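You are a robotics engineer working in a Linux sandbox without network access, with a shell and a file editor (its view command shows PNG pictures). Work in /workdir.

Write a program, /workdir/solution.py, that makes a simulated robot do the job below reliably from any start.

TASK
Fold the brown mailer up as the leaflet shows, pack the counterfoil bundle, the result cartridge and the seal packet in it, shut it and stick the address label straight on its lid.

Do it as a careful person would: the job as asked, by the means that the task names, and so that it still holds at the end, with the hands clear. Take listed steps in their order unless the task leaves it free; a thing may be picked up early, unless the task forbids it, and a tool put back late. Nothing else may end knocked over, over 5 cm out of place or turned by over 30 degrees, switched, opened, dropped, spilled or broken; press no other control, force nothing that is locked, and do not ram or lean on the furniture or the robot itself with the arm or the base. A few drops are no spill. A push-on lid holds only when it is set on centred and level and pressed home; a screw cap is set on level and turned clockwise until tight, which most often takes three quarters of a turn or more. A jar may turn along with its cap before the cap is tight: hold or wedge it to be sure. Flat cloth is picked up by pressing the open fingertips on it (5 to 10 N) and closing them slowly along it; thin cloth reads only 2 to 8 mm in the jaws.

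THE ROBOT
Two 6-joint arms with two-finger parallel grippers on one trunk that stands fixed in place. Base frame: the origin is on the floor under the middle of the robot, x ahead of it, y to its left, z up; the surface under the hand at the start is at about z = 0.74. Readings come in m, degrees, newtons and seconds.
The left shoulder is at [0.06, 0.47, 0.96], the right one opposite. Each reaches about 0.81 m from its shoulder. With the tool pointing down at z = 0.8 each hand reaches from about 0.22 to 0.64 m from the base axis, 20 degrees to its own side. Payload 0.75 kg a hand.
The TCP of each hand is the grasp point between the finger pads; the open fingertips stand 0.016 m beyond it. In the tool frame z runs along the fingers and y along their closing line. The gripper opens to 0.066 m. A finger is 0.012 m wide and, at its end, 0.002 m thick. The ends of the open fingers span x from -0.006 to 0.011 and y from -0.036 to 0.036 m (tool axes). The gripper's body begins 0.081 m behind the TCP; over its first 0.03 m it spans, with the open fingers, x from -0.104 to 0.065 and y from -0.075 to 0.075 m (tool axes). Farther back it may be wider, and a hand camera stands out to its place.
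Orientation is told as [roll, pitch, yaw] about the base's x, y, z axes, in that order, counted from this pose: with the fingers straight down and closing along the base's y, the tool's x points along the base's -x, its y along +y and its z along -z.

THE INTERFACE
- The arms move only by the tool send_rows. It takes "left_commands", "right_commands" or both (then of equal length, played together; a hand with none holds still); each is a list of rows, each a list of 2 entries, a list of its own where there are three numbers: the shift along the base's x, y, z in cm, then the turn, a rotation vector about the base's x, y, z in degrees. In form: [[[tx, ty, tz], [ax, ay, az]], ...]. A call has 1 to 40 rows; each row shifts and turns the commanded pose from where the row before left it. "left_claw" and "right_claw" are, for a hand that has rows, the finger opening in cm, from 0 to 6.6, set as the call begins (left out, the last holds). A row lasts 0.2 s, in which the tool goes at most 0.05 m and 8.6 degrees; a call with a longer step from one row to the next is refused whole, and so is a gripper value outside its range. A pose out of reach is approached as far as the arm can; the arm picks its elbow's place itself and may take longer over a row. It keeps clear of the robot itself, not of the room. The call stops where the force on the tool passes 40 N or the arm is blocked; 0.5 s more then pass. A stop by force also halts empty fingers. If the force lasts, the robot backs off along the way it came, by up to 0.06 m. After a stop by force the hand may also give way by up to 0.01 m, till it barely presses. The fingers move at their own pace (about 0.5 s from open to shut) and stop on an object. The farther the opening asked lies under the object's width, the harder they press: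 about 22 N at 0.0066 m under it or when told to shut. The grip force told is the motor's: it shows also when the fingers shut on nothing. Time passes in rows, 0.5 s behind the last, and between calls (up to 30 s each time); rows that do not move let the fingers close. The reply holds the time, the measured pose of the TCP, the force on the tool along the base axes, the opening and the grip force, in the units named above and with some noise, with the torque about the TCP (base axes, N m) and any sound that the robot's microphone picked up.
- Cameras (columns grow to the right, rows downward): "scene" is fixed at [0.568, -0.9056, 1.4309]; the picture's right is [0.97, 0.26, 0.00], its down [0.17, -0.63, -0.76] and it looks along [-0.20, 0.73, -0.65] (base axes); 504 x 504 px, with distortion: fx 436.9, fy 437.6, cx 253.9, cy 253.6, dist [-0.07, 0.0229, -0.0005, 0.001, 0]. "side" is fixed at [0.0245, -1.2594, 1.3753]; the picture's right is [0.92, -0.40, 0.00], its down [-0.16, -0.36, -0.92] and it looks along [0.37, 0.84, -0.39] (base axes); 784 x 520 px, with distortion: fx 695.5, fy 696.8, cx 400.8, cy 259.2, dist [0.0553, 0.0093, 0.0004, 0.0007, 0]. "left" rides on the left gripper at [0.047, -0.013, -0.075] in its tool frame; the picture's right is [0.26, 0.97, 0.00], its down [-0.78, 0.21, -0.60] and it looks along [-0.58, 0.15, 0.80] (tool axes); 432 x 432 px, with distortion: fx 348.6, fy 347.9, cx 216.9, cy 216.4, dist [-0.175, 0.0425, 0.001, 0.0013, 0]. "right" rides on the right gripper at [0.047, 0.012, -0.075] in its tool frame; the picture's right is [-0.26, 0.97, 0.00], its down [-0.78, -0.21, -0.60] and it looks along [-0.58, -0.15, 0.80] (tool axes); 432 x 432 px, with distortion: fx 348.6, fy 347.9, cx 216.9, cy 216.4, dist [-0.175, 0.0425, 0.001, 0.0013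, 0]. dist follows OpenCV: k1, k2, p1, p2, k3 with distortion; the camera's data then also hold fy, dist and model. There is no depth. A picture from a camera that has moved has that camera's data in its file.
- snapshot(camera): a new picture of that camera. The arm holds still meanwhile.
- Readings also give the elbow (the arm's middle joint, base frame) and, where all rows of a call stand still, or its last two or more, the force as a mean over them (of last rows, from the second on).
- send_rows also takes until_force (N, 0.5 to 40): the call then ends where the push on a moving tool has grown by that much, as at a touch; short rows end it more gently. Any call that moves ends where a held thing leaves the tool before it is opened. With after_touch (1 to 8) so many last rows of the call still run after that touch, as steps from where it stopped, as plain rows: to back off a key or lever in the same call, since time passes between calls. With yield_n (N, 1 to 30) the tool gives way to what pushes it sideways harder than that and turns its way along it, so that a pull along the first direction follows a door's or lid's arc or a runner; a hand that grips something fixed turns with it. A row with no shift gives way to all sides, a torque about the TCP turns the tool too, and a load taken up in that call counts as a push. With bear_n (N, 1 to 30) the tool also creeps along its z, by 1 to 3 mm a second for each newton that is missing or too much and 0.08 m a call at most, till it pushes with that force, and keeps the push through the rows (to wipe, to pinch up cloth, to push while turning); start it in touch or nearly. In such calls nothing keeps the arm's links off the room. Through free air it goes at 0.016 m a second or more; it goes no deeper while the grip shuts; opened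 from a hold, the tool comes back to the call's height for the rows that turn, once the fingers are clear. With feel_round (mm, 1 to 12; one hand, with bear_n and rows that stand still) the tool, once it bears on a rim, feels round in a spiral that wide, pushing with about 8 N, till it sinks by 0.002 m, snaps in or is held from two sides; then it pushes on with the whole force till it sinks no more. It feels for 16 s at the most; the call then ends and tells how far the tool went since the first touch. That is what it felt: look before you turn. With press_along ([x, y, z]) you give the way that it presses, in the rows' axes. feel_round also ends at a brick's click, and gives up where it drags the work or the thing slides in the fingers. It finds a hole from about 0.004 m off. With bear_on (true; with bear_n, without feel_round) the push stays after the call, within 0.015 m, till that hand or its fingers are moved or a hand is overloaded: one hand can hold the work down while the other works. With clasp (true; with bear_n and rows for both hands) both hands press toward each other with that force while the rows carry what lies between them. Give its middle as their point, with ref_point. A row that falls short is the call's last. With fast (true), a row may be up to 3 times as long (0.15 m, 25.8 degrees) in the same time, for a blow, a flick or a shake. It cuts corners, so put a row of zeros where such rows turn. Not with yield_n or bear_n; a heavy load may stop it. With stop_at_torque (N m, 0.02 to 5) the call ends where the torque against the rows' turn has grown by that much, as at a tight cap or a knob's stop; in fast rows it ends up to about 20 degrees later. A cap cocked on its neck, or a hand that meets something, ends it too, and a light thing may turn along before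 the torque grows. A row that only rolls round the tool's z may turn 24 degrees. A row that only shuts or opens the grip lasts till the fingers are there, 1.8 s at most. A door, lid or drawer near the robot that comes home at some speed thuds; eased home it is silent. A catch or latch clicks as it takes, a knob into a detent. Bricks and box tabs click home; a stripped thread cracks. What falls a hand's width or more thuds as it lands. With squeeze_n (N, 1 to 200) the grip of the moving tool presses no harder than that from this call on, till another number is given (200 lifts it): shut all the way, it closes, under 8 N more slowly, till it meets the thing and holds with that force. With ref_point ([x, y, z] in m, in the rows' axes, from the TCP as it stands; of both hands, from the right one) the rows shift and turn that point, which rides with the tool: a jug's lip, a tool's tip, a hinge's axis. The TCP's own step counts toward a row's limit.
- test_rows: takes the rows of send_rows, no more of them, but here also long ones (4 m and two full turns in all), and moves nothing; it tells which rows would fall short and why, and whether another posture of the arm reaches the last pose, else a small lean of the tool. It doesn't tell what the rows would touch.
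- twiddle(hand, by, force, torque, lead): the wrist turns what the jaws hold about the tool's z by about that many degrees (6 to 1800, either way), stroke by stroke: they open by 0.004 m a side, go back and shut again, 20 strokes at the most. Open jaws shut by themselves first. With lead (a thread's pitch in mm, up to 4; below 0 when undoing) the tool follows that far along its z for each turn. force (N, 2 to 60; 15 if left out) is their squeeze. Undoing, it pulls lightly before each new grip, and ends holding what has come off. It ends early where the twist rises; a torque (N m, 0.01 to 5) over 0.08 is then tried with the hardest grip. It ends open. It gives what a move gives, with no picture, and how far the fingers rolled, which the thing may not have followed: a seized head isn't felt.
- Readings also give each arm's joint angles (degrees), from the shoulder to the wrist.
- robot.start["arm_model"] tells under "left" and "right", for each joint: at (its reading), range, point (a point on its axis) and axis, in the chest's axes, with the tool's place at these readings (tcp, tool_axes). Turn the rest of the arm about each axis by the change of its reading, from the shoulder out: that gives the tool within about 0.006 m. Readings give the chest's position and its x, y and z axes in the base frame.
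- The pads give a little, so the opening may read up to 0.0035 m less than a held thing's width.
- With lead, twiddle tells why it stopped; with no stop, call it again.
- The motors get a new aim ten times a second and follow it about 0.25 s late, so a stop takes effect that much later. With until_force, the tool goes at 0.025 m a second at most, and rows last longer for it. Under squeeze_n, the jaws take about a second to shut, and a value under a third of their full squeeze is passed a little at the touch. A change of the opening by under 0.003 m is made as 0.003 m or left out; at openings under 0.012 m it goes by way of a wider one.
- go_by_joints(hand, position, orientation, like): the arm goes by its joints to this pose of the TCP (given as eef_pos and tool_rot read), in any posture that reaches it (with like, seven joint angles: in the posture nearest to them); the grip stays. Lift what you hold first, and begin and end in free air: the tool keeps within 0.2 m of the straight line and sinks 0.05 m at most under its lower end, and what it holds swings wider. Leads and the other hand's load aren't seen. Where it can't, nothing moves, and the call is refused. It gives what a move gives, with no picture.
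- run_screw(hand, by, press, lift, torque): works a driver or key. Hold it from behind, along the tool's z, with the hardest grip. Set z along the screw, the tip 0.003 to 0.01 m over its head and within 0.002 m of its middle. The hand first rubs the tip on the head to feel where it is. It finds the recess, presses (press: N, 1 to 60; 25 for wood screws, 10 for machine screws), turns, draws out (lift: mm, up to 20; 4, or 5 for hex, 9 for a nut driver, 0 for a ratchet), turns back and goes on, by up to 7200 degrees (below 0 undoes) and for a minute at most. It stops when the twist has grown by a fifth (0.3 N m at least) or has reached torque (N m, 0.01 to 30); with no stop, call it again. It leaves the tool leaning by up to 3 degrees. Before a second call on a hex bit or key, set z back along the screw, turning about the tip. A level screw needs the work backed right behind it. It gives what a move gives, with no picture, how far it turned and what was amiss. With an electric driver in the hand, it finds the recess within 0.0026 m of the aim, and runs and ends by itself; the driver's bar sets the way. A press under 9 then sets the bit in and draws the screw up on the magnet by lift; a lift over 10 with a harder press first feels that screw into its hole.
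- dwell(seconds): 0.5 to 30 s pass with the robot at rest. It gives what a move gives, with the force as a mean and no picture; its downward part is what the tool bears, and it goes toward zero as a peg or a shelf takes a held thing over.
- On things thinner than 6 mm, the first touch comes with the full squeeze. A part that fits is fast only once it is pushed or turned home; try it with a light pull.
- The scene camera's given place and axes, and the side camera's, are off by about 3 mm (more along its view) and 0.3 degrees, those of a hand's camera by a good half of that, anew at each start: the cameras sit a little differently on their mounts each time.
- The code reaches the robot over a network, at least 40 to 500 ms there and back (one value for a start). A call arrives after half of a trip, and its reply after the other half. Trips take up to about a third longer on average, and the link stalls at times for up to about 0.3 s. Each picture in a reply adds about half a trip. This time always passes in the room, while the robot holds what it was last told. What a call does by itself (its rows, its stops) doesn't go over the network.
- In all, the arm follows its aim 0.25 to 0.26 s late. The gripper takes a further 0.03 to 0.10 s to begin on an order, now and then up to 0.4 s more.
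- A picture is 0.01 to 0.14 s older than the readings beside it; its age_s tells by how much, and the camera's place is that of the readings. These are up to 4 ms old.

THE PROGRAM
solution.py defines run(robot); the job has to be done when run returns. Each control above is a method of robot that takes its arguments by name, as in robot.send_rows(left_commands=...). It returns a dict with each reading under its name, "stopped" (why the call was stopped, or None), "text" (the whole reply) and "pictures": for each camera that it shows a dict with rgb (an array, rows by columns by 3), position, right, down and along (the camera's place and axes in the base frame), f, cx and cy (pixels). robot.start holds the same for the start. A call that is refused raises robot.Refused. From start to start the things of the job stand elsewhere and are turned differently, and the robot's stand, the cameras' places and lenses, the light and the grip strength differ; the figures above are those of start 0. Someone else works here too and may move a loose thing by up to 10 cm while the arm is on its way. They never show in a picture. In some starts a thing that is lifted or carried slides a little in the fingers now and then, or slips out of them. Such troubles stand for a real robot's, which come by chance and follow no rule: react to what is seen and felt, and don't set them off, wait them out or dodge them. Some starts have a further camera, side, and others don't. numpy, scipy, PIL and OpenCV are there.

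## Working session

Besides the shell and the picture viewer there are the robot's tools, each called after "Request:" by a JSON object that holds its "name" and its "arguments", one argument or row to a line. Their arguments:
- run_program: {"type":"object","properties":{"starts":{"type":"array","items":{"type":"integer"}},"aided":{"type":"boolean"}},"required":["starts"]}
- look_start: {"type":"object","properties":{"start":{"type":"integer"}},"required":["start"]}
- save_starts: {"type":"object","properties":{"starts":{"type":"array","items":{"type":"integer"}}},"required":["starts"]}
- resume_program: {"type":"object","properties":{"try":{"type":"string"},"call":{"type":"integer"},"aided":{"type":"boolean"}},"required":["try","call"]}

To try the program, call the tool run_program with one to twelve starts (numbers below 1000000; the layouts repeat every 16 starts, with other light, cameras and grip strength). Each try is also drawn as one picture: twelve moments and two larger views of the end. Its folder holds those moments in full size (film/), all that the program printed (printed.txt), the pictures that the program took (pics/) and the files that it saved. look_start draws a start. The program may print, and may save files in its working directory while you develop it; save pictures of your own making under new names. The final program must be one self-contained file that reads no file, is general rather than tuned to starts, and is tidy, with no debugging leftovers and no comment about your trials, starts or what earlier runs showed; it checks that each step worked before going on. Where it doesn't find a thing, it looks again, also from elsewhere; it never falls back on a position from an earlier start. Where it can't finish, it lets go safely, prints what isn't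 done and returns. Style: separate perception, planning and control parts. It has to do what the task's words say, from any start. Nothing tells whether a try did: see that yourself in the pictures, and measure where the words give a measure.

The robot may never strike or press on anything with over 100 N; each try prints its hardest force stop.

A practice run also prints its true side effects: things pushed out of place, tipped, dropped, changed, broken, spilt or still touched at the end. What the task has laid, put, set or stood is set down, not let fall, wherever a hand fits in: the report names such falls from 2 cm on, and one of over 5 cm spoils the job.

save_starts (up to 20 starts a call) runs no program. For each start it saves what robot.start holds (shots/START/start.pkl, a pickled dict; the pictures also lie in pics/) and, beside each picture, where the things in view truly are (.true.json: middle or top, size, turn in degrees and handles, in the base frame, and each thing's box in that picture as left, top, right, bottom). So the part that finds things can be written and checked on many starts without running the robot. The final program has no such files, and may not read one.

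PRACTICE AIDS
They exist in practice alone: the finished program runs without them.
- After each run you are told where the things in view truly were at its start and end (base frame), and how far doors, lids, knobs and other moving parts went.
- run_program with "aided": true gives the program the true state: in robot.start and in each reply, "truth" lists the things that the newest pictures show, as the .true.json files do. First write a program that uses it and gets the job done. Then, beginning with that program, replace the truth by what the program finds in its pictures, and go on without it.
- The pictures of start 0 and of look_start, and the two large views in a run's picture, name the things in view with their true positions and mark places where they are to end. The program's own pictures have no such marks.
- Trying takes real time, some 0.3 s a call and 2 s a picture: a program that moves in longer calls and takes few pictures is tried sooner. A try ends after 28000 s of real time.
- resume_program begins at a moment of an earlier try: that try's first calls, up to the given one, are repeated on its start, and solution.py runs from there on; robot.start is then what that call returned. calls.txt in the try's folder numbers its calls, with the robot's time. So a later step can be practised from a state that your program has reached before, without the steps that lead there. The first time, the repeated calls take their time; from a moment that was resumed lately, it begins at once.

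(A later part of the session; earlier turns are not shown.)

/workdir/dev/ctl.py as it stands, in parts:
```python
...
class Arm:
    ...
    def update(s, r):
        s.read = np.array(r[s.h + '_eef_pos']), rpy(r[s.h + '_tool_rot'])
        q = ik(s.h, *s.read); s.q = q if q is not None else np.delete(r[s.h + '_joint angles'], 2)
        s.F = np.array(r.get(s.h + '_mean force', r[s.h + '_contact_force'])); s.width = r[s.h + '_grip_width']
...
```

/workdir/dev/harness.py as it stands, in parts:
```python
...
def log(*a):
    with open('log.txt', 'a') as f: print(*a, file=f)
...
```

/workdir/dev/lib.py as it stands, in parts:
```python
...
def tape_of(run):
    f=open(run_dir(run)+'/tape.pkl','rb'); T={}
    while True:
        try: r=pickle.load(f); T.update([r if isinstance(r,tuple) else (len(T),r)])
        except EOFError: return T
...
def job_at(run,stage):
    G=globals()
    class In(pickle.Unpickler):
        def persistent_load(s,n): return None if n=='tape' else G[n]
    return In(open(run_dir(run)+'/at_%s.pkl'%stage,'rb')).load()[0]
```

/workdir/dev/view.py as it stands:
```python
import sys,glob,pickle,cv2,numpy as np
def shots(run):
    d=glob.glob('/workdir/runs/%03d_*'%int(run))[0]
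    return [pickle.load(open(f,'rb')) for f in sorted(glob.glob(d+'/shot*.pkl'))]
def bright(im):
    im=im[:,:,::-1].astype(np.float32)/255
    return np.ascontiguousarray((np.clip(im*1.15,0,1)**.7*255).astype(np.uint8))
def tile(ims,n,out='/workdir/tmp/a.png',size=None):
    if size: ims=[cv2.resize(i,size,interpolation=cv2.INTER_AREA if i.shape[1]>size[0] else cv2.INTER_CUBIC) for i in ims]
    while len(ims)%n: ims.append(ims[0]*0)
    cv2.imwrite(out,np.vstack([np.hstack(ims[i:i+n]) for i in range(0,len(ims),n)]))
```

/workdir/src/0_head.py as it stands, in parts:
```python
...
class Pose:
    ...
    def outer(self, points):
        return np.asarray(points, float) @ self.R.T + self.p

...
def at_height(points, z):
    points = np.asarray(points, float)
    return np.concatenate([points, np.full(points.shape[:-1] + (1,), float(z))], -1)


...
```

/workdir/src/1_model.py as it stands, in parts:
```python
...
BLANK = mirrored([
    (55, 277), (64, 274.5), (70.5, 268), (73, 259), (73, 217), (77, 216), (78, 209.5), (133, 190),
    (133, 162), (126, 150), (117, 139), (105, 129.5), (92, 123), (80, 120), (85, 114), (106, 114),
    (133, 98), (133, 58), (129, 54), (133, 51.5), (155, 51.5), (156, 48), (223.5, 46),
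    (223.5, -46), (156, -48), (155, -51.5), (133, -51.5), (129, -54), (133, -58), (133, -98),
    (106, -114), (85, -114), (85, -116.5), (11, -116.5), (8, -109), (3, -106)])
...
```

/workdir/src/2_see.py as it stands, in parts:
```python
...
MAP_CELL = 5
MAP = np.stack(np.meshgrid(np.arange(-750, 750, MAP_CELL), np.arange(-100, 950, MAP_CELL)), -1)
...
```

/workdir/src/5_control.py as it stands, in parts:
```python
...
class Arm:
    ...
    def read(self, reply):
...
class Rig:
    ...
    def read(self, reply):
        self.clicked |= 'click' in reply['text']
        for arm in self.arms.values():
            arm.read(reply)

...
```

Request:
{"name": "run_program", "arguments": {
  "starts": [0,8,7,14],
  "aided": true
}}

```text
start 0: the program ran to its end; ended at 1239 s after 545 calls; force stops 0; side effects: none; picture: runs/068_start0/film.png
truly, at the start (base frame, m): brown mailer middle [0.419, -0.15, 0.741], turned -115.0 degrees; counterfoil bundle middle [0.543, 0.123, 0.748], turned 85.0 degrees; brown mailer inside top [0.422, -0.152, 0.743], turned -115.0 degrees; result cartridge middle [0.469, 0.241, 0.748], turned 87.0 degrees; seal packet middle [0.573, 0.299, 0.748], turned -179.0 degrees; address label middle [0.398, -0.409, 0.815], turned -85.0 degrees; brown mailer right outer wall middle [0.367, -0.259, 0.741], turned to -0.0 degrees (shut 90.0, open 0.0); brown mailer right front ear middle [0.298, -0.212, 0.741], turned to -0.0 degrees (shut 90.0, open 0.0); brown mailer front wall middle [0.343, -0.114, 0.741], turned to 0.0 degrees (shut 90.0, open 0.0); brown mailer right wall top middle [0.352, -0.292, 0.741], turned to -0.0 degrees (shut 90.0, open 0.0); brown mailer right back ear middle [0.447, -0.282, 0.741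], turned to 0.0 degrees (shut 90.0, open 0.0); brown mailer right inner wall middle [0.337, -0.323, 0.741], turned to -0.0 degrees (shut 90.0, open 0.0); brown mailer back wall middle [0.495, -0.186, 0.741], turned to -0.0 degrees (shut 90.0, open 0.0); label feeder middle [0.443, -0.405, 0.777], turned -85.0 degrees; brown mailer left front ear middle [0.39, -0.017, 0.741], turned to -0.0 degrees (shut 90.0, open 0.0); brown mailer left outer wall middle [0.47, -0.04, 0.741], turned to -0.0 degrees (shut 90.0, open 0.0)
truly, at the end (base frame, m): brown mailer middle [0.396, 0.008, 0.741], turned -89.0 degrees; counterfoil bundle middle [0.399, 0.007, 0.768], turned -177.0 degrees; brown mailer inside top [0.4, 0.008, 0.743], turned -89.0 degrees; result cartridge middle [0.396, 0.038, 0.751], turned -1.0 degrees; seal packet middle [0.398, -0.017, 0.751], turned 1.0 degrees; address label middle [0.394, -0.009, 0.806], turned -89.0 degrees; brown mailer lid middle [0.396, 0.008, 0.804], turned to 91.5 degrees (shut 90.0, open 0.0); brown mailer right wall top middle [0.398, -0.077, 0.806], turned to 90.4 degrees (shut 90.0, open 0.0); brown mailer front wall middle [0.344, 0.007, 0.774], turned to 89.2 degrees (shut 90.0, open 0.0); brown mailer tuck flap middle [0.347, 0.007, 0.773], turned to 88.1 degrees (shut 90.0, open 0.0); brown mailer left wall top middle [0.394, 0.093, 0.806], turned to 93.9 degrees (shut 90.0, open 0.0); brown mailer right lid wing middle [0.399, -0.063, 0.781], turned to 103.2 degrees (shut 90.0, open 0.0); brown mailer right front ear middle [0.369, -0.077, 0.773], turned to 89.4 degrees (shut 90.0, open 0.0); brown mailer right inner wall middle [0.398, -0.073, 0.775], turned to 88.9 degrees (shut 90.0, open 0.0); brown mailer right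 outer wall middle [0.398, -0.08, 0.774], turned to 89.6 degrees (shut 90.0, open 0.0); brown mailer left lid wing middle [0.396, 0.081, 0.781], turned to 100.5 degrees (shut 90.0, open 0.0)
truly, parts that move: brown mailer right outer wall turns from 90 (shut) to 0 (open) degrees: -0 at the start, -0 to 90.4 on the way, 89.6 at the end; brown mailer right front ear turns from 90 (shut) to 0 (open) degrees: -0 at the start, -35 to 172 on the way, 89.4 at the end; brown mailer front wall turns from 90 (shut) to 0 (open) degrees: 0 at the start, -0.3 to 148.6 on the way, 89.2 at the end; brown mailer right wall top turns from 90 (shut) to 0 (open) degrees: -0 at the start, -0.1 to 99.4 on the way, 90.4 at the end; brown mailer right back ear turns from 90 (shut) to 0 (open) degrees: 0 at the start, 0 to 172 on the way, 89.5 at the end; brown mailer right inner wall turns from 90 (shut) to 0 (open) degrees: -0 at the start, -0 to 110.9 on the way, 88.9 at the end; brown mailer back wall turns from 90 (shut) to 0 (open) degrees: -0 at the start, -0 to 91.2 on the way, 91.2 at the end; brown mailer left front ear turns from 90 (shut) to 0 (open) degrees: -0 at the start, -35 to 172 on the way, 89.5 at the end

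start 8: the program ran to its end; ended at 664 s after 324 calls; force stops 0; side effects: returns box left back ear is still touched; picture: runs/068_start8/film.png
truly, at the start (base frame, m): brown mailer middle [0.336, -0.104, 0.741], turned -92.0 degrees; counterfoil bundle middle [0.583, 0.135, 0.748], turned 47.0 degrees; brown mailer inside top [0.34, -0.104, 0.743], turned -92.0 degrees; result cartridge middle [0.342, 0.187, 0.748], turned -136.0 degrees; seal packet middle [0.476, 0.134, 0.748], turned 42.0 degrees; address label middle [0.341, -0.48, 0.815], turned -67.0 degrees; brown mailer right back ear middle [0.414, -0.215, 0.741], turned to 0.0 degrees (shut 90.0, open 0.0); brown mailer right outer wall middle [0.331, -0.225, 0.741], turned to -0.0 degrees (shut 90.0, open 0.0); brown mailer back wall middle [0.42, -0.107, 0.741], turned to -0.0 degrees (shut 90.0, open 0.0); brown mailer right wall top middle [0.329, -0.261, 0.741], turned to -0.0 degrees (shut 90.0, open 0.0); brown mailer right inner wall middle [0.328, -0.296, 0.741], turned to -0.0 degrees (shut 90.0, open 0.0); brown mailer right front ear middle [0.249, -0.208, 0.741], turned to -0.0 degrees (shut 90.0, open 0.0); brown mailer right lid wing middle [0.498, -0.212, 0.741], turned to 0.0 degrees (shut 90.0, open 0.0); brown mailer front wall middle [0.252, -0.1, 0.741], turned to 0.0 degrees (shut 90.0, open 0.0); brown mailer lid middle [0.502, -0.111, 0.741], turned to -0.0 degrees (shut 90.0, open 0.0); brown mailer left back ear middle [0.423, 0.0, 0.741], turned to 0.0 degrees (shut 90.0, open 0.0)
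truly, at the end (base frame, m): brown mailer middle [0.38, -0.002, 0.741], turned -89.0 degrees; counterfoil bundle middle [0.618, 0.179, 0.748], turned -14.0 degrees; brown mailer inside top [0.384, -0.002, 0.743], turned -89.0 degrees; result cartridge middle [0.268, 0.23, 0.748], turned -105.0 degrees; seal packet middle [0.518, 0.219, 0.748], turned 166.0 degrees; address label middle [0.341, -0.48, 0.815], turned -67.0 degrees; brown mailer left back ear middle [0.407, 0.084, 0.771], turned to 88.4 degrees (shut 90.0, open 0.0); brown mailer left front ear middle [0.351, 0.082, 0.772], turned to 91.1 degrees (shut 90.0, open 0.0); brown mailer left outer wall middle [0.379, 0.116, 0.756], turned to 25.5 degrees (shut 90.0, open 0.0); brown mailer left wall top middle [0.379, 0.148, 0.771], turned to 7.6 degrees (shut 90.0, open 0.0); brown mailer right inner wall middle [0.382, -0.103, 0.808], turned to 78.3 degrees (shut 90.0, open 0.0); brown mailer left lid wing middle [0.427, 0.099, 0.856], turned to 0.1 degrees (shut 90.0, open 0.0); brown mailer right lid wing middle [0.43, -0.102, 0.856], turned to -1.4 degrees (shut 90.0, open 0.0); brown mailer left inner wall middle [0.378, 0.175, 0.793], turned to 6.2 degrees (shut 90.0, open 0.0); brown mailer right wall top middle [0.382, -0.133, 0.795], turned to 33.9 degrees (shut 90.0, open 0.0); brown mailer right front ear middle [0.353, -0.088, 0.772], turned to 89.2 degrees (shut 90.0, open 0.0)
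truly, parts that move: brown mailer right back ear turns from 90 (shut) to 0 (open) degrees: 0 at the start, 0 to 172 on the way, 88.5 at the end; brown mailer right outer wall turns from 90 (shut) to 0 (open) degrees: -0 at the start, -0 to 90.6 on the way, 50.1 at the end; brown mailer back wall turns from 90 (shut) to 0 (open) degrees: -0 at the start, -0 to 90.9 on the way, 90.9 at the end; brown mailer right wall top turns from 90 (shut) to 0 (open) degrees: -0 at the start, -0.2 to 60.4 on the way, 33.9 at the end; brown mailer right inner wall turns from 90 (shut) to 0 (open) degrees: -0 at the start, -0 to 138.2 on the way, 78.3 at the end; brown mailer right front ear turns from 90 (shut) to 0 (open) degrees: -0 at the start, -56.5 to 172 on the way, 89.2 at the end; brown mailer right lid wing turns from 90 (shut) to 0 (open) degrees: 0 at the start, -4.9 to 0.1 on the way, -1.4 at the end; brown mailer front wall turns from 90 (shut) to 0 (open) degrees: 0 at the start, 0 to 154.4 on the way, 92.6 at the end

start 7: the program ran to its end; ended at 599 s after 261 calls; force stops 1, the hardest at 40 N; side effects: returns box left back ear is still touched; returns box right inner is still touched; picture: runs/068_start7/film.png
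truly, at the start (base frame, m): brown mailer middle [0.285, -0.081, 0.741], turned -120.0 degrees; counterfoil bundle middle [0.581, 0.312, 0.748], turned -168.0 degrees; brown mailer inside top [0.289, -0.083, 0.743], turned -120.0 degrees; result cartridge middle [0.469, 0.177, 0.748], turned -51.0 degrees; seal packet middle [0.589, 0.18, 0.748], turned 136.0 degrees; address label middle [0.233, -0.364, 0.815], turned -125.0 degrees; mailer leaflet middle [0.649, -0.404, 0.873], turned -101.0 degrees; brown mailer left inner wall middle [0.382, 0.085, 0.741], turned to -0.0 degrees (shut 90.0, open 0.0); brown mailer left wall top middle [0.364, 0.055, 0.741], turned to -0.0 degrees (shut 90.0, open 0.0); printed panel middle [0.399, -0.7, 0.803], turned -98.0 degrees; brown mailer left outer wall middle [0.346, 0.024, 0.741], turned to -0.0 degrees (shut 90.0, open 0.0); label feeder middle [0.271, -0.39, 0.777], turned -125.0 degrees; printed panel middle [0.363, -0.695, 0.803], turned -98.0 degrees; brown mailer left front ear middle [0.268, 0.054, 0.741], turned to -0.0 degrees (shut 90.0, open 0.0); window panel middle [0.328, -0.69, 0.803], turned -98.0 degrees; brown mailer left back ear middle [0.411, -0.03, 0.741], turned to 0.0 degrees (shut 90.0, open 0.0)
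truly, at the end (base frame, m): brown mailer middle [0.411, 0.043, 0.741], turned -87.0 degrees; counterfoil bundle middle [0.581, 0.312, 0.748], turned -168.0 degrees; brown mailer inside top [0.415, 0.043, 0.743], turned -87.0 degrees; result cartridge middle [0.499, 0.247, 0.748], turned -60.0 degrees; seal packet middle [0.606, 0.2, 0.748], turned 136.0 degrees; address label middle [0.233, -0.364, 0.815], turned -125.0 degrees; brown mailer left back ear middle [0.435, 0.127, 0.771], turned to 94.2 degrees (shut 90.0, open 0.0); brown mailer right inner wall middle [0.418, -0.092, 0.827], turned to 19.6 degrees (shut 90.0, open 0.0); brown mailer left front ear middle [0.379, 0.126, 0.772], turned to 91.3 degrees (shut 90.0, open 0.0); brown mailer left outer wall middle [0.406, 0.161, 0.755], turned to 25.0 degrees (shut 90.0, open 0.0); brown mailer right wall top middle [0.418, -0.091, 0.792], turned to 25.1 degrees (shut 90.0, open 0.0); brown mailer left lid wing middle [0.453, 0.146, 0.856], turned to 0.1 degrees (shut 90.0, open 0.0); brown mailer left wall top middle [0.405, 0.193, 0.771], turned to 8.2 degrees (shut 90.0, open 0.0); brown mailer right lid wing middle [0.462, -0.056, 0.856], turned to 0.6 degrees (shut 90.0, open 0.0); brown mailer back wall middle [0.461, 0.045, 0.774], turned to 92.7 degrees (shut 90.0, open 0.0); brown mailer left inner wall middle [0.403, 0.22, 0.793], turned to 7.6 degrees (shut 90.0, open 0.0)
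truly, parts that move: brown mailer left inner wall turns from 90 (shut) to 0 (open) degrees: -0 at the start, -0 to 22.1 on the way, 7.6 at the end; brown mailer left wall top turns from 90 (shut) to 0 (open) degrees: -0 at the start, -0.1 to 23.3 on the way, 8.2 at the end; brown mailer left outer wall turns from 90 (shut) to 0 (open) degrees: -0 at the start, -0 to 59.3 on the way, 25 at the end; brown mailer left front ear turns from 90 (shut) to 0 (open) degrees: -0 at the start, -44 to 172 on the way, 91.3 at the end; brown mailer left back ear turns from 90 (shut) to 0 (open) degrees: 0 at the start, 0 to 172 on the way, 94.2 at the end; brown mailer right back ear turns from 90 (shut) to 0 (open) degrees: 0 at the start, -0.1 to 172 on the way, 90 at the end; brown mailer right lid wing turns from 90 (shut) to 0 (open) degrees: 0 at the start, 0 to 0.6 on the way, 0.6 at the end; brown mailer right inner wall turns from 90 (shut) to 0 (open) degrees: -0 at the start, -0 to 21.4 on the way, 19.6 at the end

start 14: the program ran to its end; ended at 359 s after 202 calls; force stops 0; side effects: none; picture: runs/068_start14/film.png
truly, at the start (base frame, m): brown mailer middle [0.337, 0.061, 0.741], turned -39.0 degrees; counterfoil bundle middle [0.278, 0.395, 0.748], turned -95.0 degrees; brown mailer inside top [0.34, 0.064, 0.743], turned -39.0 degrees; result cartridge middle [0.574, 0.463, 0.748], turned -122.0 degrees; seal packet middle [0.475, 0.476, 0.748], turned -88.0 degrees; address label middle [0.422, -0.224, 0.815], turned -111.0 degrees; brown mailer front wall middle [0.284, -0.003, 0.741], turned to 0.0 degrees (shut 90.0, open 0.0); brown mailer left front ear middle [0.202, 0.066, 0.741], turned to -0.0 degrees (shut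 90.0, open 0.0); brown mailer right front ear middle [0.368, -0.071, 0.741], turned to -0.0 degrees (shut 90.0, open 0.0); brown mailer left outer wall middle [0.244, 0.138, 0.741], turned to -0.0 degrees (shut 90.0, open 0.0); brown mailer right outer wall middle [0.43, -0.016, 0.741], turned to -0.0 degrees (shut 90.0, open 0.0); brown mailer back wall middle [0.391, 0.126, 0.741], turned to -0.0 degrees (shut 90.0, open 0.0); brown mailer left wall top middle [0.216, 0.161, 0.741], turned to -0.0 degrees (shut 90.0, open 0.0); brown mailer right wall top middle [0.458, -0.039, 0.741], turned to -0.0 degrees (shut 90.0, open 0.0); brown mailer left back ear middle [0.307, 0.193, 0.741], turned to 0.0 degrees (shut 90.0, open 0.0); brown mailer right back ear middle [0.473, 0.056, 0.741], turned to 0.0 degrees (shut 90.0, open 0.0)
truly, at the end (base frame, m): brown mailer middle [0.374, 0.097, 0.742], turned -82.0 degrees; counterfoil bundle middle [0.278, 0.395, 0.748], turned -95.0 degrees; brown mailer inside top [0.378, 0.097, 0.743], turned -82.0 degrees; result cartridge middle [0.574, 0.463, 0.748], turned -122.0 degrees; seal packet middle [0.475, 0.476, 0.748], turned -88.0 degrees; address label middle [0.422, -0.224, 0.815], turned -111.0 degrees; label feeder middle [0.465, -0.241, 0.777], turned -111.0 degrees; brown mailer left inner wall middle [0.348, 0.287, 0.742], turned to 0.3 degrees (shut 90.0, open 0.0); brown mailer left wall top middle [0.353, 0.252, 0.742], turned to -0.1 degrees (shut 90.0, open 0.0); brown mailer right inner wall middle [0.401, -0.093, 0.742], turned to 0.2 degrees (shut 90.0, open 0.0); brown mailer left outer wall middle [0.358, 0.217, 0.742], turned to 0.0 degrees (shut 90.0, open 0.0); brown mailer left back ear middle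 [0.441, 0.215, 0.742], turned to 0.1 degrees (shut 90.0, open 0.0); brown mailer right wall top middle [0.396, -0.058, 0.742], turned to -0.1 degrees (shut 90.0, open 0.0); brown mailer left front ear middle [0.278, 0.192, 0.747], turned to 0.0 degrees (shut 90.0, open 0.0); brown mailer left lid wing middle [0.525, 0.22, 0.742], turned to 0.1 degrees (shut 90.0, open 0.0); brown mailer right outer wall middle [0.391, -0.023, 0.742], turned to 0.0 degrees (shut 90.0, open 0.0)
truly, parts that move: brown mailer front wall turns from 90 (shut) to 0 (open) degrees: 0 at the start, 0 to 31.4 on the way, 10.9 at the end; brown mailer left front ear turns from 90 (shut) to 0 (open) degrees: -0 at the start, -0 to -0 on the way, 0 at the end; brown mailer right front ear turns from 90 (shut) to 0 (open) degrees: -0 at the start, -0 to -0 on the way, 0 at the end; brown mailer left outer wall turns from 90 (shut) to 0 (open) degrees: -0 at the start, -0 to 0.2 on the way, 0 at the end; brown mailer right outer wall turns from 90 (shut) to 0 (open) degrees: -0 at the start, -0 to 0.2 on the way, 0 at the end; brown mailer back wall turns from 90 (shut) to 0 (open) degrees: -0 at the start, -0 to 0.9 on the way, -0 at the end; brown mailer left wall top turns from 90 (shut) to 0 (open) degrees: -0 at the start, -0.3 to -0 on the way, -0.1 at the end; brown mailer right wall top turns from 90 (shut) to 0 (open) degrees: -0 at the start, -0.1 to -0 on the way, -0.1 at the end
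```

```bash
cd /workdir; for s in 8 7 0; do echo "--- $s"; awk '/== fold_back/,/== fold_left/' runs/068_start$s/log.txt | grep -v -e '| $' | cut -c1-150; done
```

```text
--- 8
== fold_back at call 267
269 locate |L -269,3,121 e-1,0,-1 F0,0,1 w66 |R 271,13,123 e2,0,0 F-3,6,-1 w66 | low=26
271  SEE ag0.92 err -0.3,-0.6,0.4 
275 raise_back |L -86,34,38 e0,-3,-1 F6,5,3 w2 |R 84,33,37 e0,-2,-2 F-4,2,5 w2 | bw=43 box=0,381,0
278 raise_back |L -89,65,53 e-3,0,0 F-6,-8,0 w16 | LID=42
280 raise_back |L -86,59,55 e0,-3,0 F8,8,2 w2 |R 83,29,34 e0,-3,-2 F2,-2,15 w2 | bw=49 LID=49 box=1,379,0
281 raise_back |L -86,51,56 e1,-3,1 F7,6,4 w2 |R 83,24,29 e1,-4,-3 F3,-2,14 w2 | bw=57 LID=57
282 raise_back |L -86,43,55 e1,-3,2 F6,6,7 w2 |R 83,19,23 e0,-5,-4 F4,-4,13 w2 | rbe=91 bw=66 LID=66
284 raise_back |R 85,19,23 e2,-2,-4 F4,-3,1 w16 | rbe=88
286 raise_back |L -86,33,52 e0,2,6 F6,4,14 w2 | bw=77 LID=77
288  SEE ag0.82 err -1.1,-1.6,0.2 fw~94 bw~77
291 creep |L -86,29,51 e0,-2,4 F2,3,15 w2 | bw=80 LID=80
292 creep |L -86,24,48 e0,-7,1 F3,1,16 w2 | bw=86 LID=85
293 creep |L -87,21,45 e0,-10,-1 F3,0,16 w2 | bw=90 LID=89
295  SEE ag0.85 err -0.9,-1.0,0.2 bw~90
== fold_right at call 295
296 roll_side |R 214,-16,45 e0,0,-1 F3,-3,2 w16 | LID=91
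297 roll_side |R 84,-10,114 e5,1,-2 F5,-3,2 w16 | riw=21 rlw=-4 row=82 rwt=12 bw=92
298 roll_side |R 81,-9,100 e1,1,1 F1,2,4 w16 | riw=26 row=84 rwt=16
299 roll_side |R 75,-10,87 e1,1,2 F4,-3,4 w45 | riw=37 row=89 rwt=18 LID=88
300 roll_side |R 71,-11,75 e1,1,1 F6,-2,5 w54 | riw=52
301 roll_side |R 65,-11,58 e0,2,0 F5,-4,3 w61 | rbe=90 riw=73
302 roll_side |R 65,-8,49 e0,2,2 F5,-4,4 w58 | riw=87
303 roll_side |R 65,-9,40 e0,1,2 F5,-4,2 w51 | riw=102
304 roll_side |R 69,-9,34 e0,1,3 F4,-3,2 w42 | riw=117 box=-1,380,1
305 roll_side |R 72,-10,28 e-1,0,1 F5,-4,2 w35 | riw=129 rwt=16
306 roll_side |R 76,-9,27 e-3,0,2 F4,-3,3 w27 | riw=138 LID=90
307 seat_tab |R 75,-10,24 e-3,0,2 F4,-3,3 w30 | top=15.5 d=31.1 w=30.4
308 seat_tab |R 71,-9,12 e-4,1,2 F0,-1,2 w36 | top=14.6 d=32.6 w=35.5
309 seat_tab |R 81,-9,12 e-1,1,2 F-5,4,-3 w13 | riw=129 row=91 rwt=44 fw=91 top=44.3 d=12.5 w=13.4
310 seat_tab |R 81,-11,15 e0,0,0 F0,0,-1 w15 | riw=126 rwt=46 top=46.3 d=13.8 w=14.8
311 seat_tab |R 82,-11,11 e0,0,-2 F1,-1,6 w14 | riw=124 rwt=50 top=49.5 d=12.5 w=14.4
312 seat_tab |R 82,-12,7 e1,-1,-6 F-1,-1,6 w12 | rwt=53 top=53.1 d=10.0 w=12.4
313 seat_tab |R 84,-12,5 e3,-1,-8 F1,-1,4 w10 | riw=122 rwt=57 top=57.4 d=7.0 w=9.6
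314 seat_tab |R 84,-12,5 e3,-1,-8 F-2,1,8 w9 | riw=120 rwt=59 top=59.4 d=6.5 w=8.9
315 seat_tab |R 84,-12,5 e3,-1,-8 F-1,2,7 w9 | top=59.9 d=6.5 w=8.8
316 seat_tab |R 84,-12,5 e3,-1,-8 F-1,2,9 w9 | top=60.1 d=6.5 w=8.6
317 seat_tab |R 84,-12,5 e3,-1,-8 F-4,3,11 w9 | top=60.2 d=6.5 w=8.6
318 seat_tab |R 84,-12,5 e3,-1,-8 F1,-2,5 w9 | top=60.4 d=6.5 w=9.0
319 seat_tab |R 85,-13,3 e1,-2,-4 F-3,1,7 w16 | rwt=57 top=57.4 d=8.9 w=15.7
320 seat_tab |R 82,-20,83 e-3,-1,-1 F-6,5,-3 w20 | rfe=89 riw=88 rlw=-1 row=83 rwt=34 top=34.2 d=59.7 w=19.7
321 seat_tab |R 82,-21,84 e-1,-2,0 F5,-3,0 w0 | riw=78 row=52 top=33.8 d=65.0 w=0.0
322 seat_tab |R 83,-22,67 e0,-3,-1 F-3,2,18 w0 | rbe=88 riw=86 row=50 top=34.6 d=61.0 w=0.0
323 seat_tab |R 83,-32,110 e0,-3,2 F-5,5,-2 w0 | riw=78 top=33.9 d=65.0 w=0.0
EXC Failure('no click') [('f', 2095), ('fold_right', 1970)]
--- 7
== fold_back at call 228
229 rise |L -271,5,125 e-2,0,0 F0,0,-5 w66 |R 29,41,126 e0,-2,1 F-1,1,-3 w50 | lwt=8
230 locate |L -270,6,123 e-1,1,0 F0,2,2 w66 |R 271,14,122 e2,0,0 F-3,5,-2 w66 | low=26
232  SEE ag0.92 err -1.1,1.3,-0.6 
236 raise_back |L -85,36,38 e1,-3,0 F5,3,3 w2 |R 85,34,37 e1,-3,-1 F-4,1,7 w2 | bw=43 box=0,380,-1
239 raise_back |L -87,69,53 e-2,1,-1 F-7,-8,0 w16 | LID=42
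241 raise_back |L -85,63,54 e0,-2,0 F9,8,1 w2 |R 84,30,34 e0,-3,-2 F3,-4,16 w2 | bw=49 LID=49 box=1,378,0
242 raise_back |L -86,55,55 e0,-2,0 F7,6,2 w2 |R 84,25,28 e0,-4,-3 F3,-4,14 w2 | bw=57 LID=57
243 raise_back |L -86,47,54 e0,-2,1 F6,5,6 w2 |R 84,20,22 e1,-4,-4 F4,-4,13 w2 | bw=66 LID=66
244 raise_back |L -86,46,54 e0,-3,1 F3,3,11 w2 |R 84,20,22 e0,-4,-4 F1,-3,0 w2 | lbe=88
247 raise_back |L -87,36,52 e-1,3,6 F6,6,12 w2 | bw=77 LID=77
249  SEE ag0.90 err -2.0,1.5,0.1 bw~77
251 creep |L -86,33,51 e-1,-1,4 F4,4,16 w2 | bw=80 LID=80
252 creep |L -85,32,49 e-1,-3,3 F2,2,15 w2 | bw=83 LID=83
253 creep |L -85,30,48 e0,-5,2 F1,0,18 w2 | bw=85 LID=85
254 creep |L -85,23,43 e-1,-12,-4 F-1,-2,17 w2 | bw=93 LID=93
256  SEE ag0.91 err -2.2,1.3,-1.0 bw~92
== fold_right at call 256
258 roll_side |R 138,-9,112 e42,30,-4 F25,-8,8 w13 | lbe=90 riw=18 rwt=17 box=-22,402,4 tilt=2
259 roll_side |R 141,-7,103 e39,33,4 F27,-5,21 w13 | lbe=92 riw=20 rwt=23 box=-27,404,3 tilt=0
260 roll_side |R 157,-8,94 e46,36,10 F2,-1,1 w42 | lbe=95 rwt=26 box=-41,410,2
   !! ['stopped in row 3 (right hand): the force on the tool passed its limit at 40 N (the readings are from after the']
EXC Stopped('stopped in row 3 (right hand): the force on the tool passed its limit at 40 N (the readings are from after the stop); the commanded pose 
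--- 0
== fold_back at call 250
252 locate |L -268,11,122 e0,1,0 F-1,0,2 w66 |R 270,11,122 e1,1,0 F-3,6,0 w66 | low=28
254  SEE ag0.93 err -0.2,2.0,0.2 
258 raise_back |L -85,36,39 e-1,0,1 F4,4,6 w2 |R 87,33,40 e0,-1,2 F-2,3,5 w2 | lbe=88 rbe=88 bw=42
261 raise_back |L -86,67,51 e-2,1,-3 F-7,-7,1 w16 | LID=42
262 raise_back |L -85,67,52 e-1,1,-2 F-5,-5,1 w2 | lbe=90
263 raise_back |L -86,59,53 e-2,-1,-2 F8,8,0 w2 |R 84,28,36 e-1,-2,0 F3,-2,16 w2 | lbe=88 rbe=90 bw=50 LID=50
264 raise_back |L -85,53,53 e-2,-1,-2 F6,6,1 w2 |R 85,21,30 e-1,-2,-2 F2,-2,14 w2 | bw=58 LID=58
265 raise_back |L -85,42,51 e-1,-3,-2 F6,4,5 w2 |R 85,14,21 e-1,-5,-5 F4,-4,12 w2 | bw=70 LID=70
269 raise_back |L -87,28,46 e-2,-1,-1 F5,5,7 w2 | bw=85 LID=85
271  SEE ag0.86 err -0.5,1.6,0.2 fw~90 bw~85
272 creep |L -86,25,43 e-3,-4,-3 F6,3,9 w2 | bw=89 LID=89
274  SEE ag0.92 err -2.2,2.7,0.4 bw~89
== fold_right at call 274
275 roll_side |R 212,-16,44 e-1,-1,-2 F2,-3,2 w16 | box=-3,383,3
276 roll_side |R 79,-6,113 e2,0,-3 F5,-5,1 w16 | riw=11 row=87 rwt=18 box=-4,381,2
277 roll_side |R 77,-6,99 e-1,-1,1 F-1,3,4 w16 | row=90
278 roll_side |R 75,-4,84 e2,0,0 F6,-5,3 w45 | riw=17 rwt=35 bw=91 LID=91
279 roll_side |R 70,-4,75 e1,0,1 F6,-4,4 w54 | rwt=48
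280 roll_side |R 65,-4,60 e-1,1,2 F4,-3,4 w61 | rwt=67
281 roll_side |R 65,-2,49 e1,1,2 F4,-5,3 w58 | rwt=83 LID=89
282 roll_side |R 66,-2,39 e1,1,1 F6,-4,2 w51 | rwt=99
283 roll_side |R 69,-2,33 e0,1,2 F4,-5,4 w44 | riw=30 box=-6,380,1
284 roll_side |R 73,-3,30 e-1,1,3 F4,-4,3 w35 | lbe=90 riw=44
285 roll_side |R 77,-5,27 e-1,0,2 F4,-4,4 w27 | rfe=90 riw=58
286 seat_tab |R 76,-6,24 e-2,-1,2 F5,-3,2 w30 | top=98.9 d=33.8 w=29.9
287 seat_tab |R 73,-5,11 e-2,-1,1 F4,-4,3 w35 | top=98.6 d=32.9 w=35.2
288 seat_tab |R 85,-5,11 e1,3,1 F-8,6,-4 w8 | riw=111 rwt=69 box=-9,383,2 top=69.2 d=6.4 w=8.4
289 seat_tab |R 83,-6,16 e-1,0,1 F-7,5,-4 w15 | riw=105 top=70.4 d=12.0 w=14.7
290 seat_tab |R 85,-8,11 e1,-1,-2 F0,0,10 w9 | riw=111 top=69.4 d=6.4 w=9.0
291 seat_tab |R 84,-9,7 e2,-3,-6 F-1,0,8 w9 | box=-7,381,2 top=69.5 d=6.4 w=8.8
292 seat_tab |R 85,-8,6 e2,-3,-7 F-5,4,12 w9 | top=69.9 d=6.6 w=8.8
293 seat_tab |R 85,-8,6 e2,-3,-7 F0,0,10 w9 | lbe=88 top=70.3 d=6.5 w=8.8
294 seat_tab |R 85,-8,6 e2,-3,-7 F-2,2,10 w9 | top=70.5 d=6.5 w=8.8
295 seat_tab |R 85,-8,6 e2,-3,-7 F-4,2,12 w9 | riw=108 rwt=72 top=71.9 d=6.4 w=8.6
296 seat_tab |R 85,-8,6 e2,-3,-7 F-6,3,16 w8 | top=72.9 d=6.5 w=8.4
297 seat_tab |R 85,-10,3 e2,-4,-10 F-2,1,4 w9 | riw=104 rwt=76 top=76.5 d=6.6 w=9.2
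298 seat_tab |R 86,-9,3 e1,-3,-4 F-2,0,8 w15 | riw=102 top=77.0 d=7.6 w=15.4
299 seat_tab |R 83,-14,84 e-2,0,0 F-6,5,-2 w20 | rlw=-2 top=77.1 d=7.7 w=20.2
300 seat_tab |R 83,-15,82 e-1,-1,-2 F6,-5,0 w0 | top=77.2 d=7.7 w=0.0
301 seat_tab |R 83,-16,68 e0,-2,0 F-1,1,15 w0 | riw=90 rwt=89 top=89.0 d=7.7 w=0.0
   !! ['heard: click']
302 seat_tab |R 82,-26,109 e-1,-2,1 F-5,4,-3 w0 | top=89.2 d=7.7 w=0.0
== fold_left at call 302
```

View /workdir/runs/068_start0/film.png

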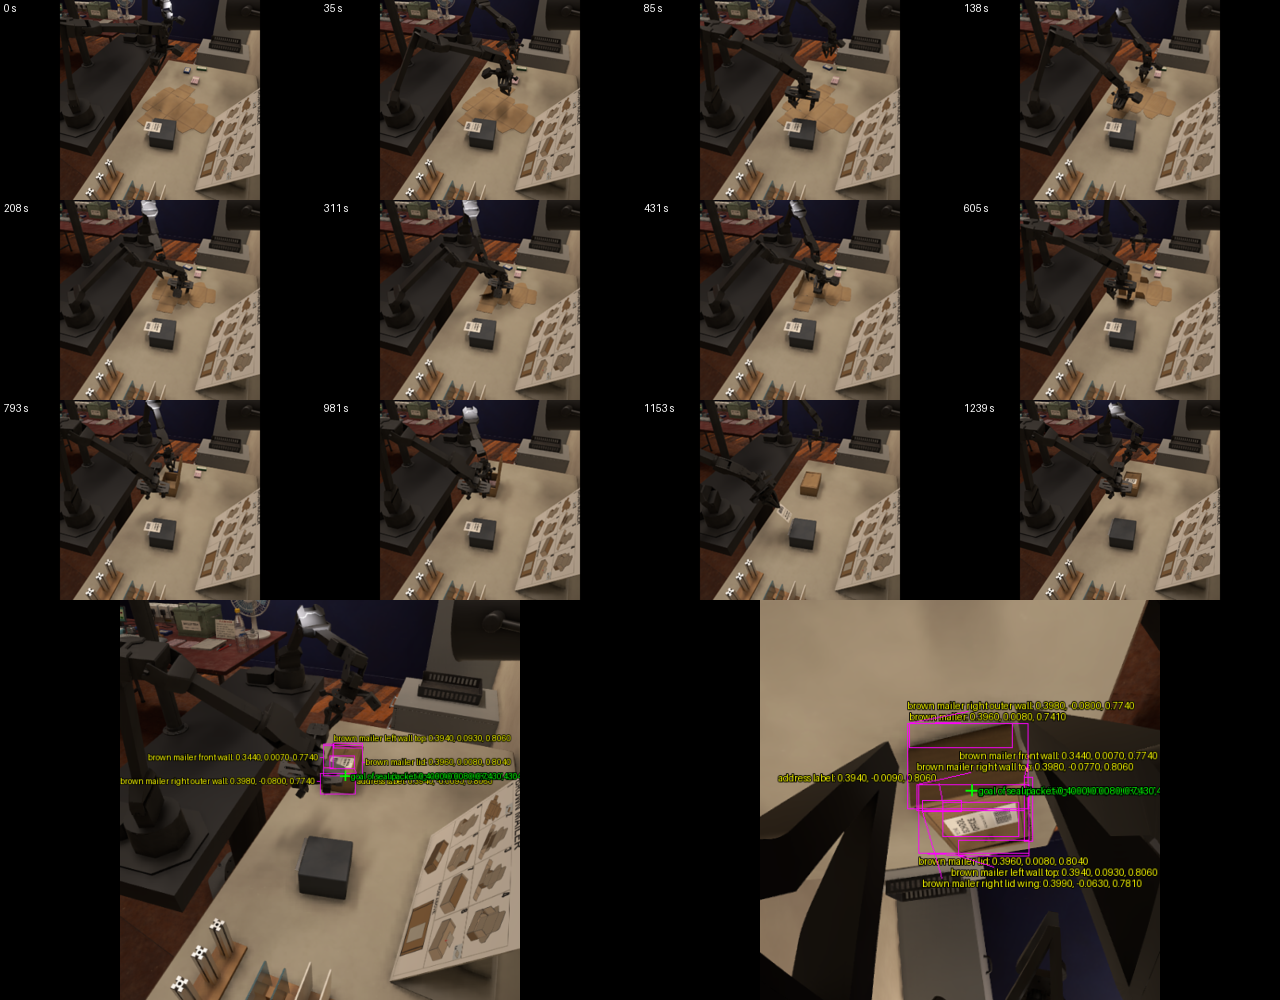

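```bash
cd /workdir && cat > dev/knee.py <<'E'
import sys,pickle,glob,re
for run in sys.argv[1:]:
  for d in sorted(glob.glob('/workdir/runs/%s*'%run)):
    f=open(d+'/tape.pkl','rb'); S={}; now={}
    while True:
        try: n,r=pickle.load(f)
        except EOFError: break
        now.update({t['name'][13:]:t['now'] for t in r.get('truth',[]) if 'now' in t}); S[n]=dict(now)
    L=[l.split() for l in open(d+'/log.txt') if re.match(r'\d+ (loosen_side|roll_side)',l)]
    for h in ('right','left'):
        a=[int(l[0]) for l in L if l[2][1]==h[0].upper() and l[1]=='loosen_side'][-2:]; b=[int(l[0]) for l in L if l[2][1]==h[0].upper() and l[1]=='roll_side']
        g=lambda n:'%.0f/%.0f'%(S[n].get(h+' wall top',0),S[n].get(h+' inner wall',0))
        if a or b: print(d.split('/')[-1],h[0],*(g(n) for n in ([a[0]-2,a[0]-1]+a if a else [])),'|',*(g(n) for n in b[:7]))
E
python3 dev/knee.py 067 068;  awk '/== set_out/,0' runs/068_start14/log.txt | grep -v -e '| $' | cut -c1-150 | head -70
```

```text
067_start13 r 27/16 7/1 20/10 20/3 | 10/3 17/8 19/8 37/14 51/14 71/14 87/14
067_start13 l 13/12 0/0 8/7 2/2 | 2/2 11/9 16/13 38/14 52/14 70/14 87/13
067_start3 r 29/16 8/0 22/11 22/3 | 11/3 19/8 20/8 37/15 50/15 70/15 85/16
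067_start3 l 29/16 8/1 23/11 23/3 | 13/4 19/8 22/10 38/15 50/15 67/15 84/14
067_start8 r 15/30 0/9 11/22 11/12 |
068_start0 r 26/18 7/3 20/13 20/6 | 10/6 18/11 19/11 35/17 48/17 67/16 83/16
068_start0 l 24/16 6/1 19/10 9/3 | 9/3 16/8 20/10 39/15 51/15 70/14 86/14
068_start7 r 24/21 5/5 18/15 8/7 | 8/7 17/18 23/20 26/20
068_start7 l 23/22 6/5 18/16 18/8 |
068_start8 r 18/28 2/8 14/21 14/10 | 4/10 12/21 16/26 18/37 18/52 17/73 17/87
068_start8 l 23/20 5/4 17/14 8/6 |
== set_out at call 57
58 rise |L -227,400,174 e-3,0,1 F1,0,2 w66 |R 175,-205,125 e0,-1,0 F0,-1,-4 w66 | box=-58,335,51
61  SEE ag0.95 err 0.9,0.6,-1.1 
64 slide_to |L -110,94,61 e-1,2,1 F0,0,-4 w12 |R 100,-89,60 e0,-2,0 F0,-1,-5 w12 | box=-63,359,28
68  SEE ag0.90 err 1.2,0.3,-0.9 
72  SEE ag0.91 err 1.1,0.2,-0.9 
75 slide_to |L -155,26,60 e-2,1,0 F0,1,-4 w12 |R 146,2,60 e0,-3,0 F-1,0,-4 w12 | box=-71,382,4
79  SEE ag0.86 err 1.5,0.9,-0.6 
82 slide_to |L -150,16,60 e-2,0,0 F0,0,-4 w12 |R 151,8,60 e-1,-2,0 F0,0,-3 w12 | box=-77,384,1
86  SEE ag0.84 err 2.0,1.1,-0.9 
== fold_front at call 101
105  SEE ag0.95 err 0.9,0.7,-0.7 
112 lift_edge |R 48,-81,27 e4,-4,-13 F-5,-9,-5 w66 | fw=14
113 lift_edge |L -21,56,5 e-2,-2,0 F-5,-4,22 w60 |R 43,-99,49 e1,-1,0 F-10,3,-4 w66 | fw=0 box=-76,386,2
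117 lift_edge |R 45,-82,30 e5,-6,-16 F-2,-11,-5 w66 | fw=16 box=-74,388,3
118 lift_edge |L -22,55,5 e-3,0,0 F-3,-2,21 w60 |R 39,-101,55 e1,-1,1 F-10,3,-3 w66 | fw=0
122 lift_edge |R 41,-81,32 e4,-6,-14 F-3,-10,-5 w66 | fw=19
123 lift_edge |L -22,56,5 e-2,1,0 F-4,-1,23 w60 |R 35,-102,54 e0,-1,0 F-9,4,-4 w66 | fw=3
125  SEE ag0.93 err -1.0,1.0,-0.8 fw~3
130 lift_edge |R 46,-79,32 e5,-4,-14 F-3,-9,-4 w66 | fw=23 box=-73,391,5
131 lift_edge |L -23,55,5 e-3,1,0 F-5,-4,20 w60 |R 39,-98,55 e-1,-1,1 F-9,3,-3 w66 | fw=6
135 lift_edge |R 42,-73,35 e4,0,-11 F-3,-7,-4 w66 | fw=31 box=-71,392,6
136 lift_edge |L -23,55,5 e-3,2,0 F-4,-2,23 w60 |R 36,-99,55 e-1,0,1 F-9,4,-4 w66 | fw=11
138  SEE ag0.91 err -1.1,0.8,-0.8 fw~11
   !! ["right hand out of reach, approached as far as the arm can: row 13 (row 13: the arm would meet the robot's body"]
142 withdraw |L -27,50,6 e-4,-11,-18 F6,5,1 w66 | box=-77,386,6
159  SEE ag0.95 err 1.0,0.3,-0.0 
   !! ["right hand out of reach, approached as far as the arm can: row 12 (row 12: the arm would meet the robot's body"]
165 withdraw |L -25,54,6 e-5,-9,-18 F5,4,0 w66 | box=-85,379,7
182  SEE ag0.96 err 0.6,0.9,-0.3 
   !! ["right hand out of reach, approached as far as the arm can: row 13 (row 13: the arm would meet the robot's body"]
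188 withdraw |L -26,53,6 e-5,-9,-18 F6,4,0 w66 | box=-92,373,8
190 withdraw |L -29,51,101 e-10,-11,-24 F0,0,-3 w66 | box=-94,372,8
EXC Failure('"raise front" did not work in 3 tries') [('f', 2095), ('fold_front', 1954), ('insist', 1239)]
```

```bash
cd /workdir && cat dev/x8.py; grep "robot's body" -m1 -A0 runs/068_start14/log.txt | head -1; python3 - <<'E'
exec(open('dev/lib.py').read())
T=tape_of('068_start14')
for n in range(139,142): print(n,[l for l in T[n]['text'].split('\n') if 'reach' in l or 'right_eef' in l or 'right_tool' in l])
E
```

```text
def probe(job,tape):
    import re
    rig=job.rig
    for h in SIDE: rig.anchor(h)
    def test(R,off,way):
        goal=rig.arms['right'].tips; c=rig.arms['left'].command
        P=ROBOT.inverse()*Pose(goal.p+off-220*way,R)*TIPS.inverse()
        rows=[[((P.p-c.p)/10).tolist(),turn_vector(P.R@c.R.T).tolist()],[(ROBOT.R.T@way*22).tolist(),[0,0,0]]]
        t=tape.robot.test_rows(left_commands=rows)['text']; m=re.findall(r'row 2: the arm would meet the other arm; short by ([0-9.]+) m',t)
        return '%4d'%(1000*float(m[-1])) if m else '   .' if 'every' in t else '   ?'
    RL=hand_axes('left',0,-16,90)
    for spin in (90,-90):
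        rig.move({'left':Aim((-145,250,150),RL),'right':Aim((30,450,150),hand_axes('right',15,0,spin))},60,rest=2)
        log('spin',spin)
        for dz in (60,30,0,-30): log('%4d'%dz,*[test(RL,vec(dx,0,dz),Y) for dx in range(-165,1,15)])
    RL=hand_axes('left',88,0,90)
    for spin in (90,0):
        rig.move({'left':Aim((-190,450,170),RL),'right':Aim((30,450,150),hand_axes('right',0,0,spin))},6,rest=2)
        log('finger at spin',spin,*[test(RL,vec(0,0,dz),X) for dz in range(0,220,15)])
JOB,STAGES=Job,[probe]; run=practice(JOB,STAGES)
   !! ["right hand out of reach, approached as far as the arm can: row 13 (row 13: the arm would meet the robot's body"]
139 ['right_eef_pos: [0.2779, 0.0398, 0.7715]', 'right_tool_rot: [-20.2, 0.2, 102.7]', "right hand out of reach, approached as far as the arm can: row 13 (row 13: the arm would meet the robot's body; short by 0.005 m and 0.0 degrees)"]
140 ['right_eef_pos: [0.2781, 0.0403, 0.7716]', 'right_tool_rot: [-20.3, 0.1, 102.8]']
141 ['right_eef_pos: [0.2788, 0.0401, 0.771]', 'right_tool_rot: [-20.4, 0.2, 103.0]']
```

```bash
cd /workdir && grep -h ^shift runs/06[78]*/log.txt | sed 's/.*route//'; cat tmp/t.py | head -30; python3 - <<'E'
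exec(open('dev/lib.py').read())
j=job_at('068_start14','set_out'); p=j.plan
im=np.zeros(MAP.shape[:2]+(3,),np.uint8); im[p.on_bench>0]=(120,120,120); im[p.free<0]=(150,60,60); im[p.off_feeder<0]=(0,0,200)
im=cv2.resize(im,None,fx=3,fy=3,interpolation=0)
for P,c in ((p.front_place,(0,255,0)),(p.work_place,(255,255,0))): cv2.polylines(im,[np.int32(3*(P.outer(at_height(BLANK,0))[:,:2]-MAP[0,0])/MAP_CELL)],True,c)
cv2.imwrite('tmp/a.png',im[::-1,:,::-1][30:420,100:800])
D=pickle.load(open('tmp/dq.pkl','rb'))
for s in (7,14): D[s]=job_at('068_start%d'%s,'fold_front').rig.calibration.joints; print(D[s])
pickle.dump(D,open('tmp/dq.pkl','wb'))
E
```

```text
 ['0,402,0', '0,372,0']
 ['15,403,100', '7,391,66', '0,380,33', '0,402,0', '0,372,0']
 ['0,402,0', '-5,372,0']
 ['0,402,0', '0,372,0']
 ['60,400,-13', '0,402,0', '0,372,0']
 ['-66,359,25', '-75,382,0', '-60,352,0']
 ['0,402,0', '0,372,0']
 ['0,402,0', '0,372,0']
exec(open('/workdir/dev/lib.py').read())
ims=[]
class R: start=pickle.load(open('/workdir/shots/3/start.pkl','rb'))
for n,(V,B,T) in cal_sets().items():
    V=V[:15]; S=Pose(B.p-true_pose(T['brown mailer']).p); t0=time.time()
    j=Job(R); j.place=B; j.things={th:S*true_pose(T[th.name])*Pose.flat(0,0,90) for th in THINGS}; j.label=S*true_pose(T['address label'])*Pose(75*Z)
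    cov=cells_within(B.outer(at_height(BLANK,0)),*(p.outer(footprint(t,12)) for t,p in j.things.items()))
    F=bare_bench(V,cov); j.plan=P=BenchPlan(F,j.label,B); t1=time.time()
    im=np.zeros(F.shape+(3,),np.uint8); im[F]=200; im[P.free<0]=(0,0,120); im[(P.aside<0)&F]=(160,200,220); im=cv2.resize(im,None,fx=2,fy=2)
    def draw(Q,o,c): cv2.polylines(im,[np.int32((Q.outer(at_height(np.array(o)[:,:2],0))[:,:2]-MAP[0,0])/2.5)],True,c,1)
    for Q in [B]+P.route+[P.work_place]: draw(Q,BLANK,(0,80,160))
    o=[]
    def carry(th,c): j.things[th]=c.goal; draw(c.goal,footprint(th),(0,160,0)); o.append((th.name[:4],c.hand,c.goal.p[:2])); return True
    j.carry=carry
    for th in sorted(THINGS,key=lambda t:-abs(j.things[t].p[0])):
        draw(j.things[th],footprint(th),(255,0,0))
        try:
            if P.in_the_way(th,j.things[th]): j.park(th)
        except Failure as e: o.append((e,len(P.parking_spots(th,j.things))))
    box=mailer_rims({'back wall':90},P.work_place); j.place=P.work_place; j.locked={1}
    print(n,[(*q.p[:2].astype(int).tolist(),round(q.yaw)) for q in P.route+[P.work_place]],o,[bool(Carry.easiest(j.rig.arms,box,j.things[t],P.work_place*SLOTS[t],P.work_place)) for t in THINGS],'%.1f %.1f'%(t1-t0,time.time()-t1))
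    ims.append(im[::-1][50:340,60:540])
tile(ims,3)
{'left': array([ 0.34, -0.09,  0.13, -0.09, -1.12, -0.77]), 'right': array([-0.23,  0.16, -0.79, -0.3 ,  2.17, -1.26])}
{'left': array([-0.87, -0.15, -0.15,  4.74, -0.33,  1.79]), 'right': array([-1.68,  0.27,  0.36,  3.63,  2.07,  3.51])}
```

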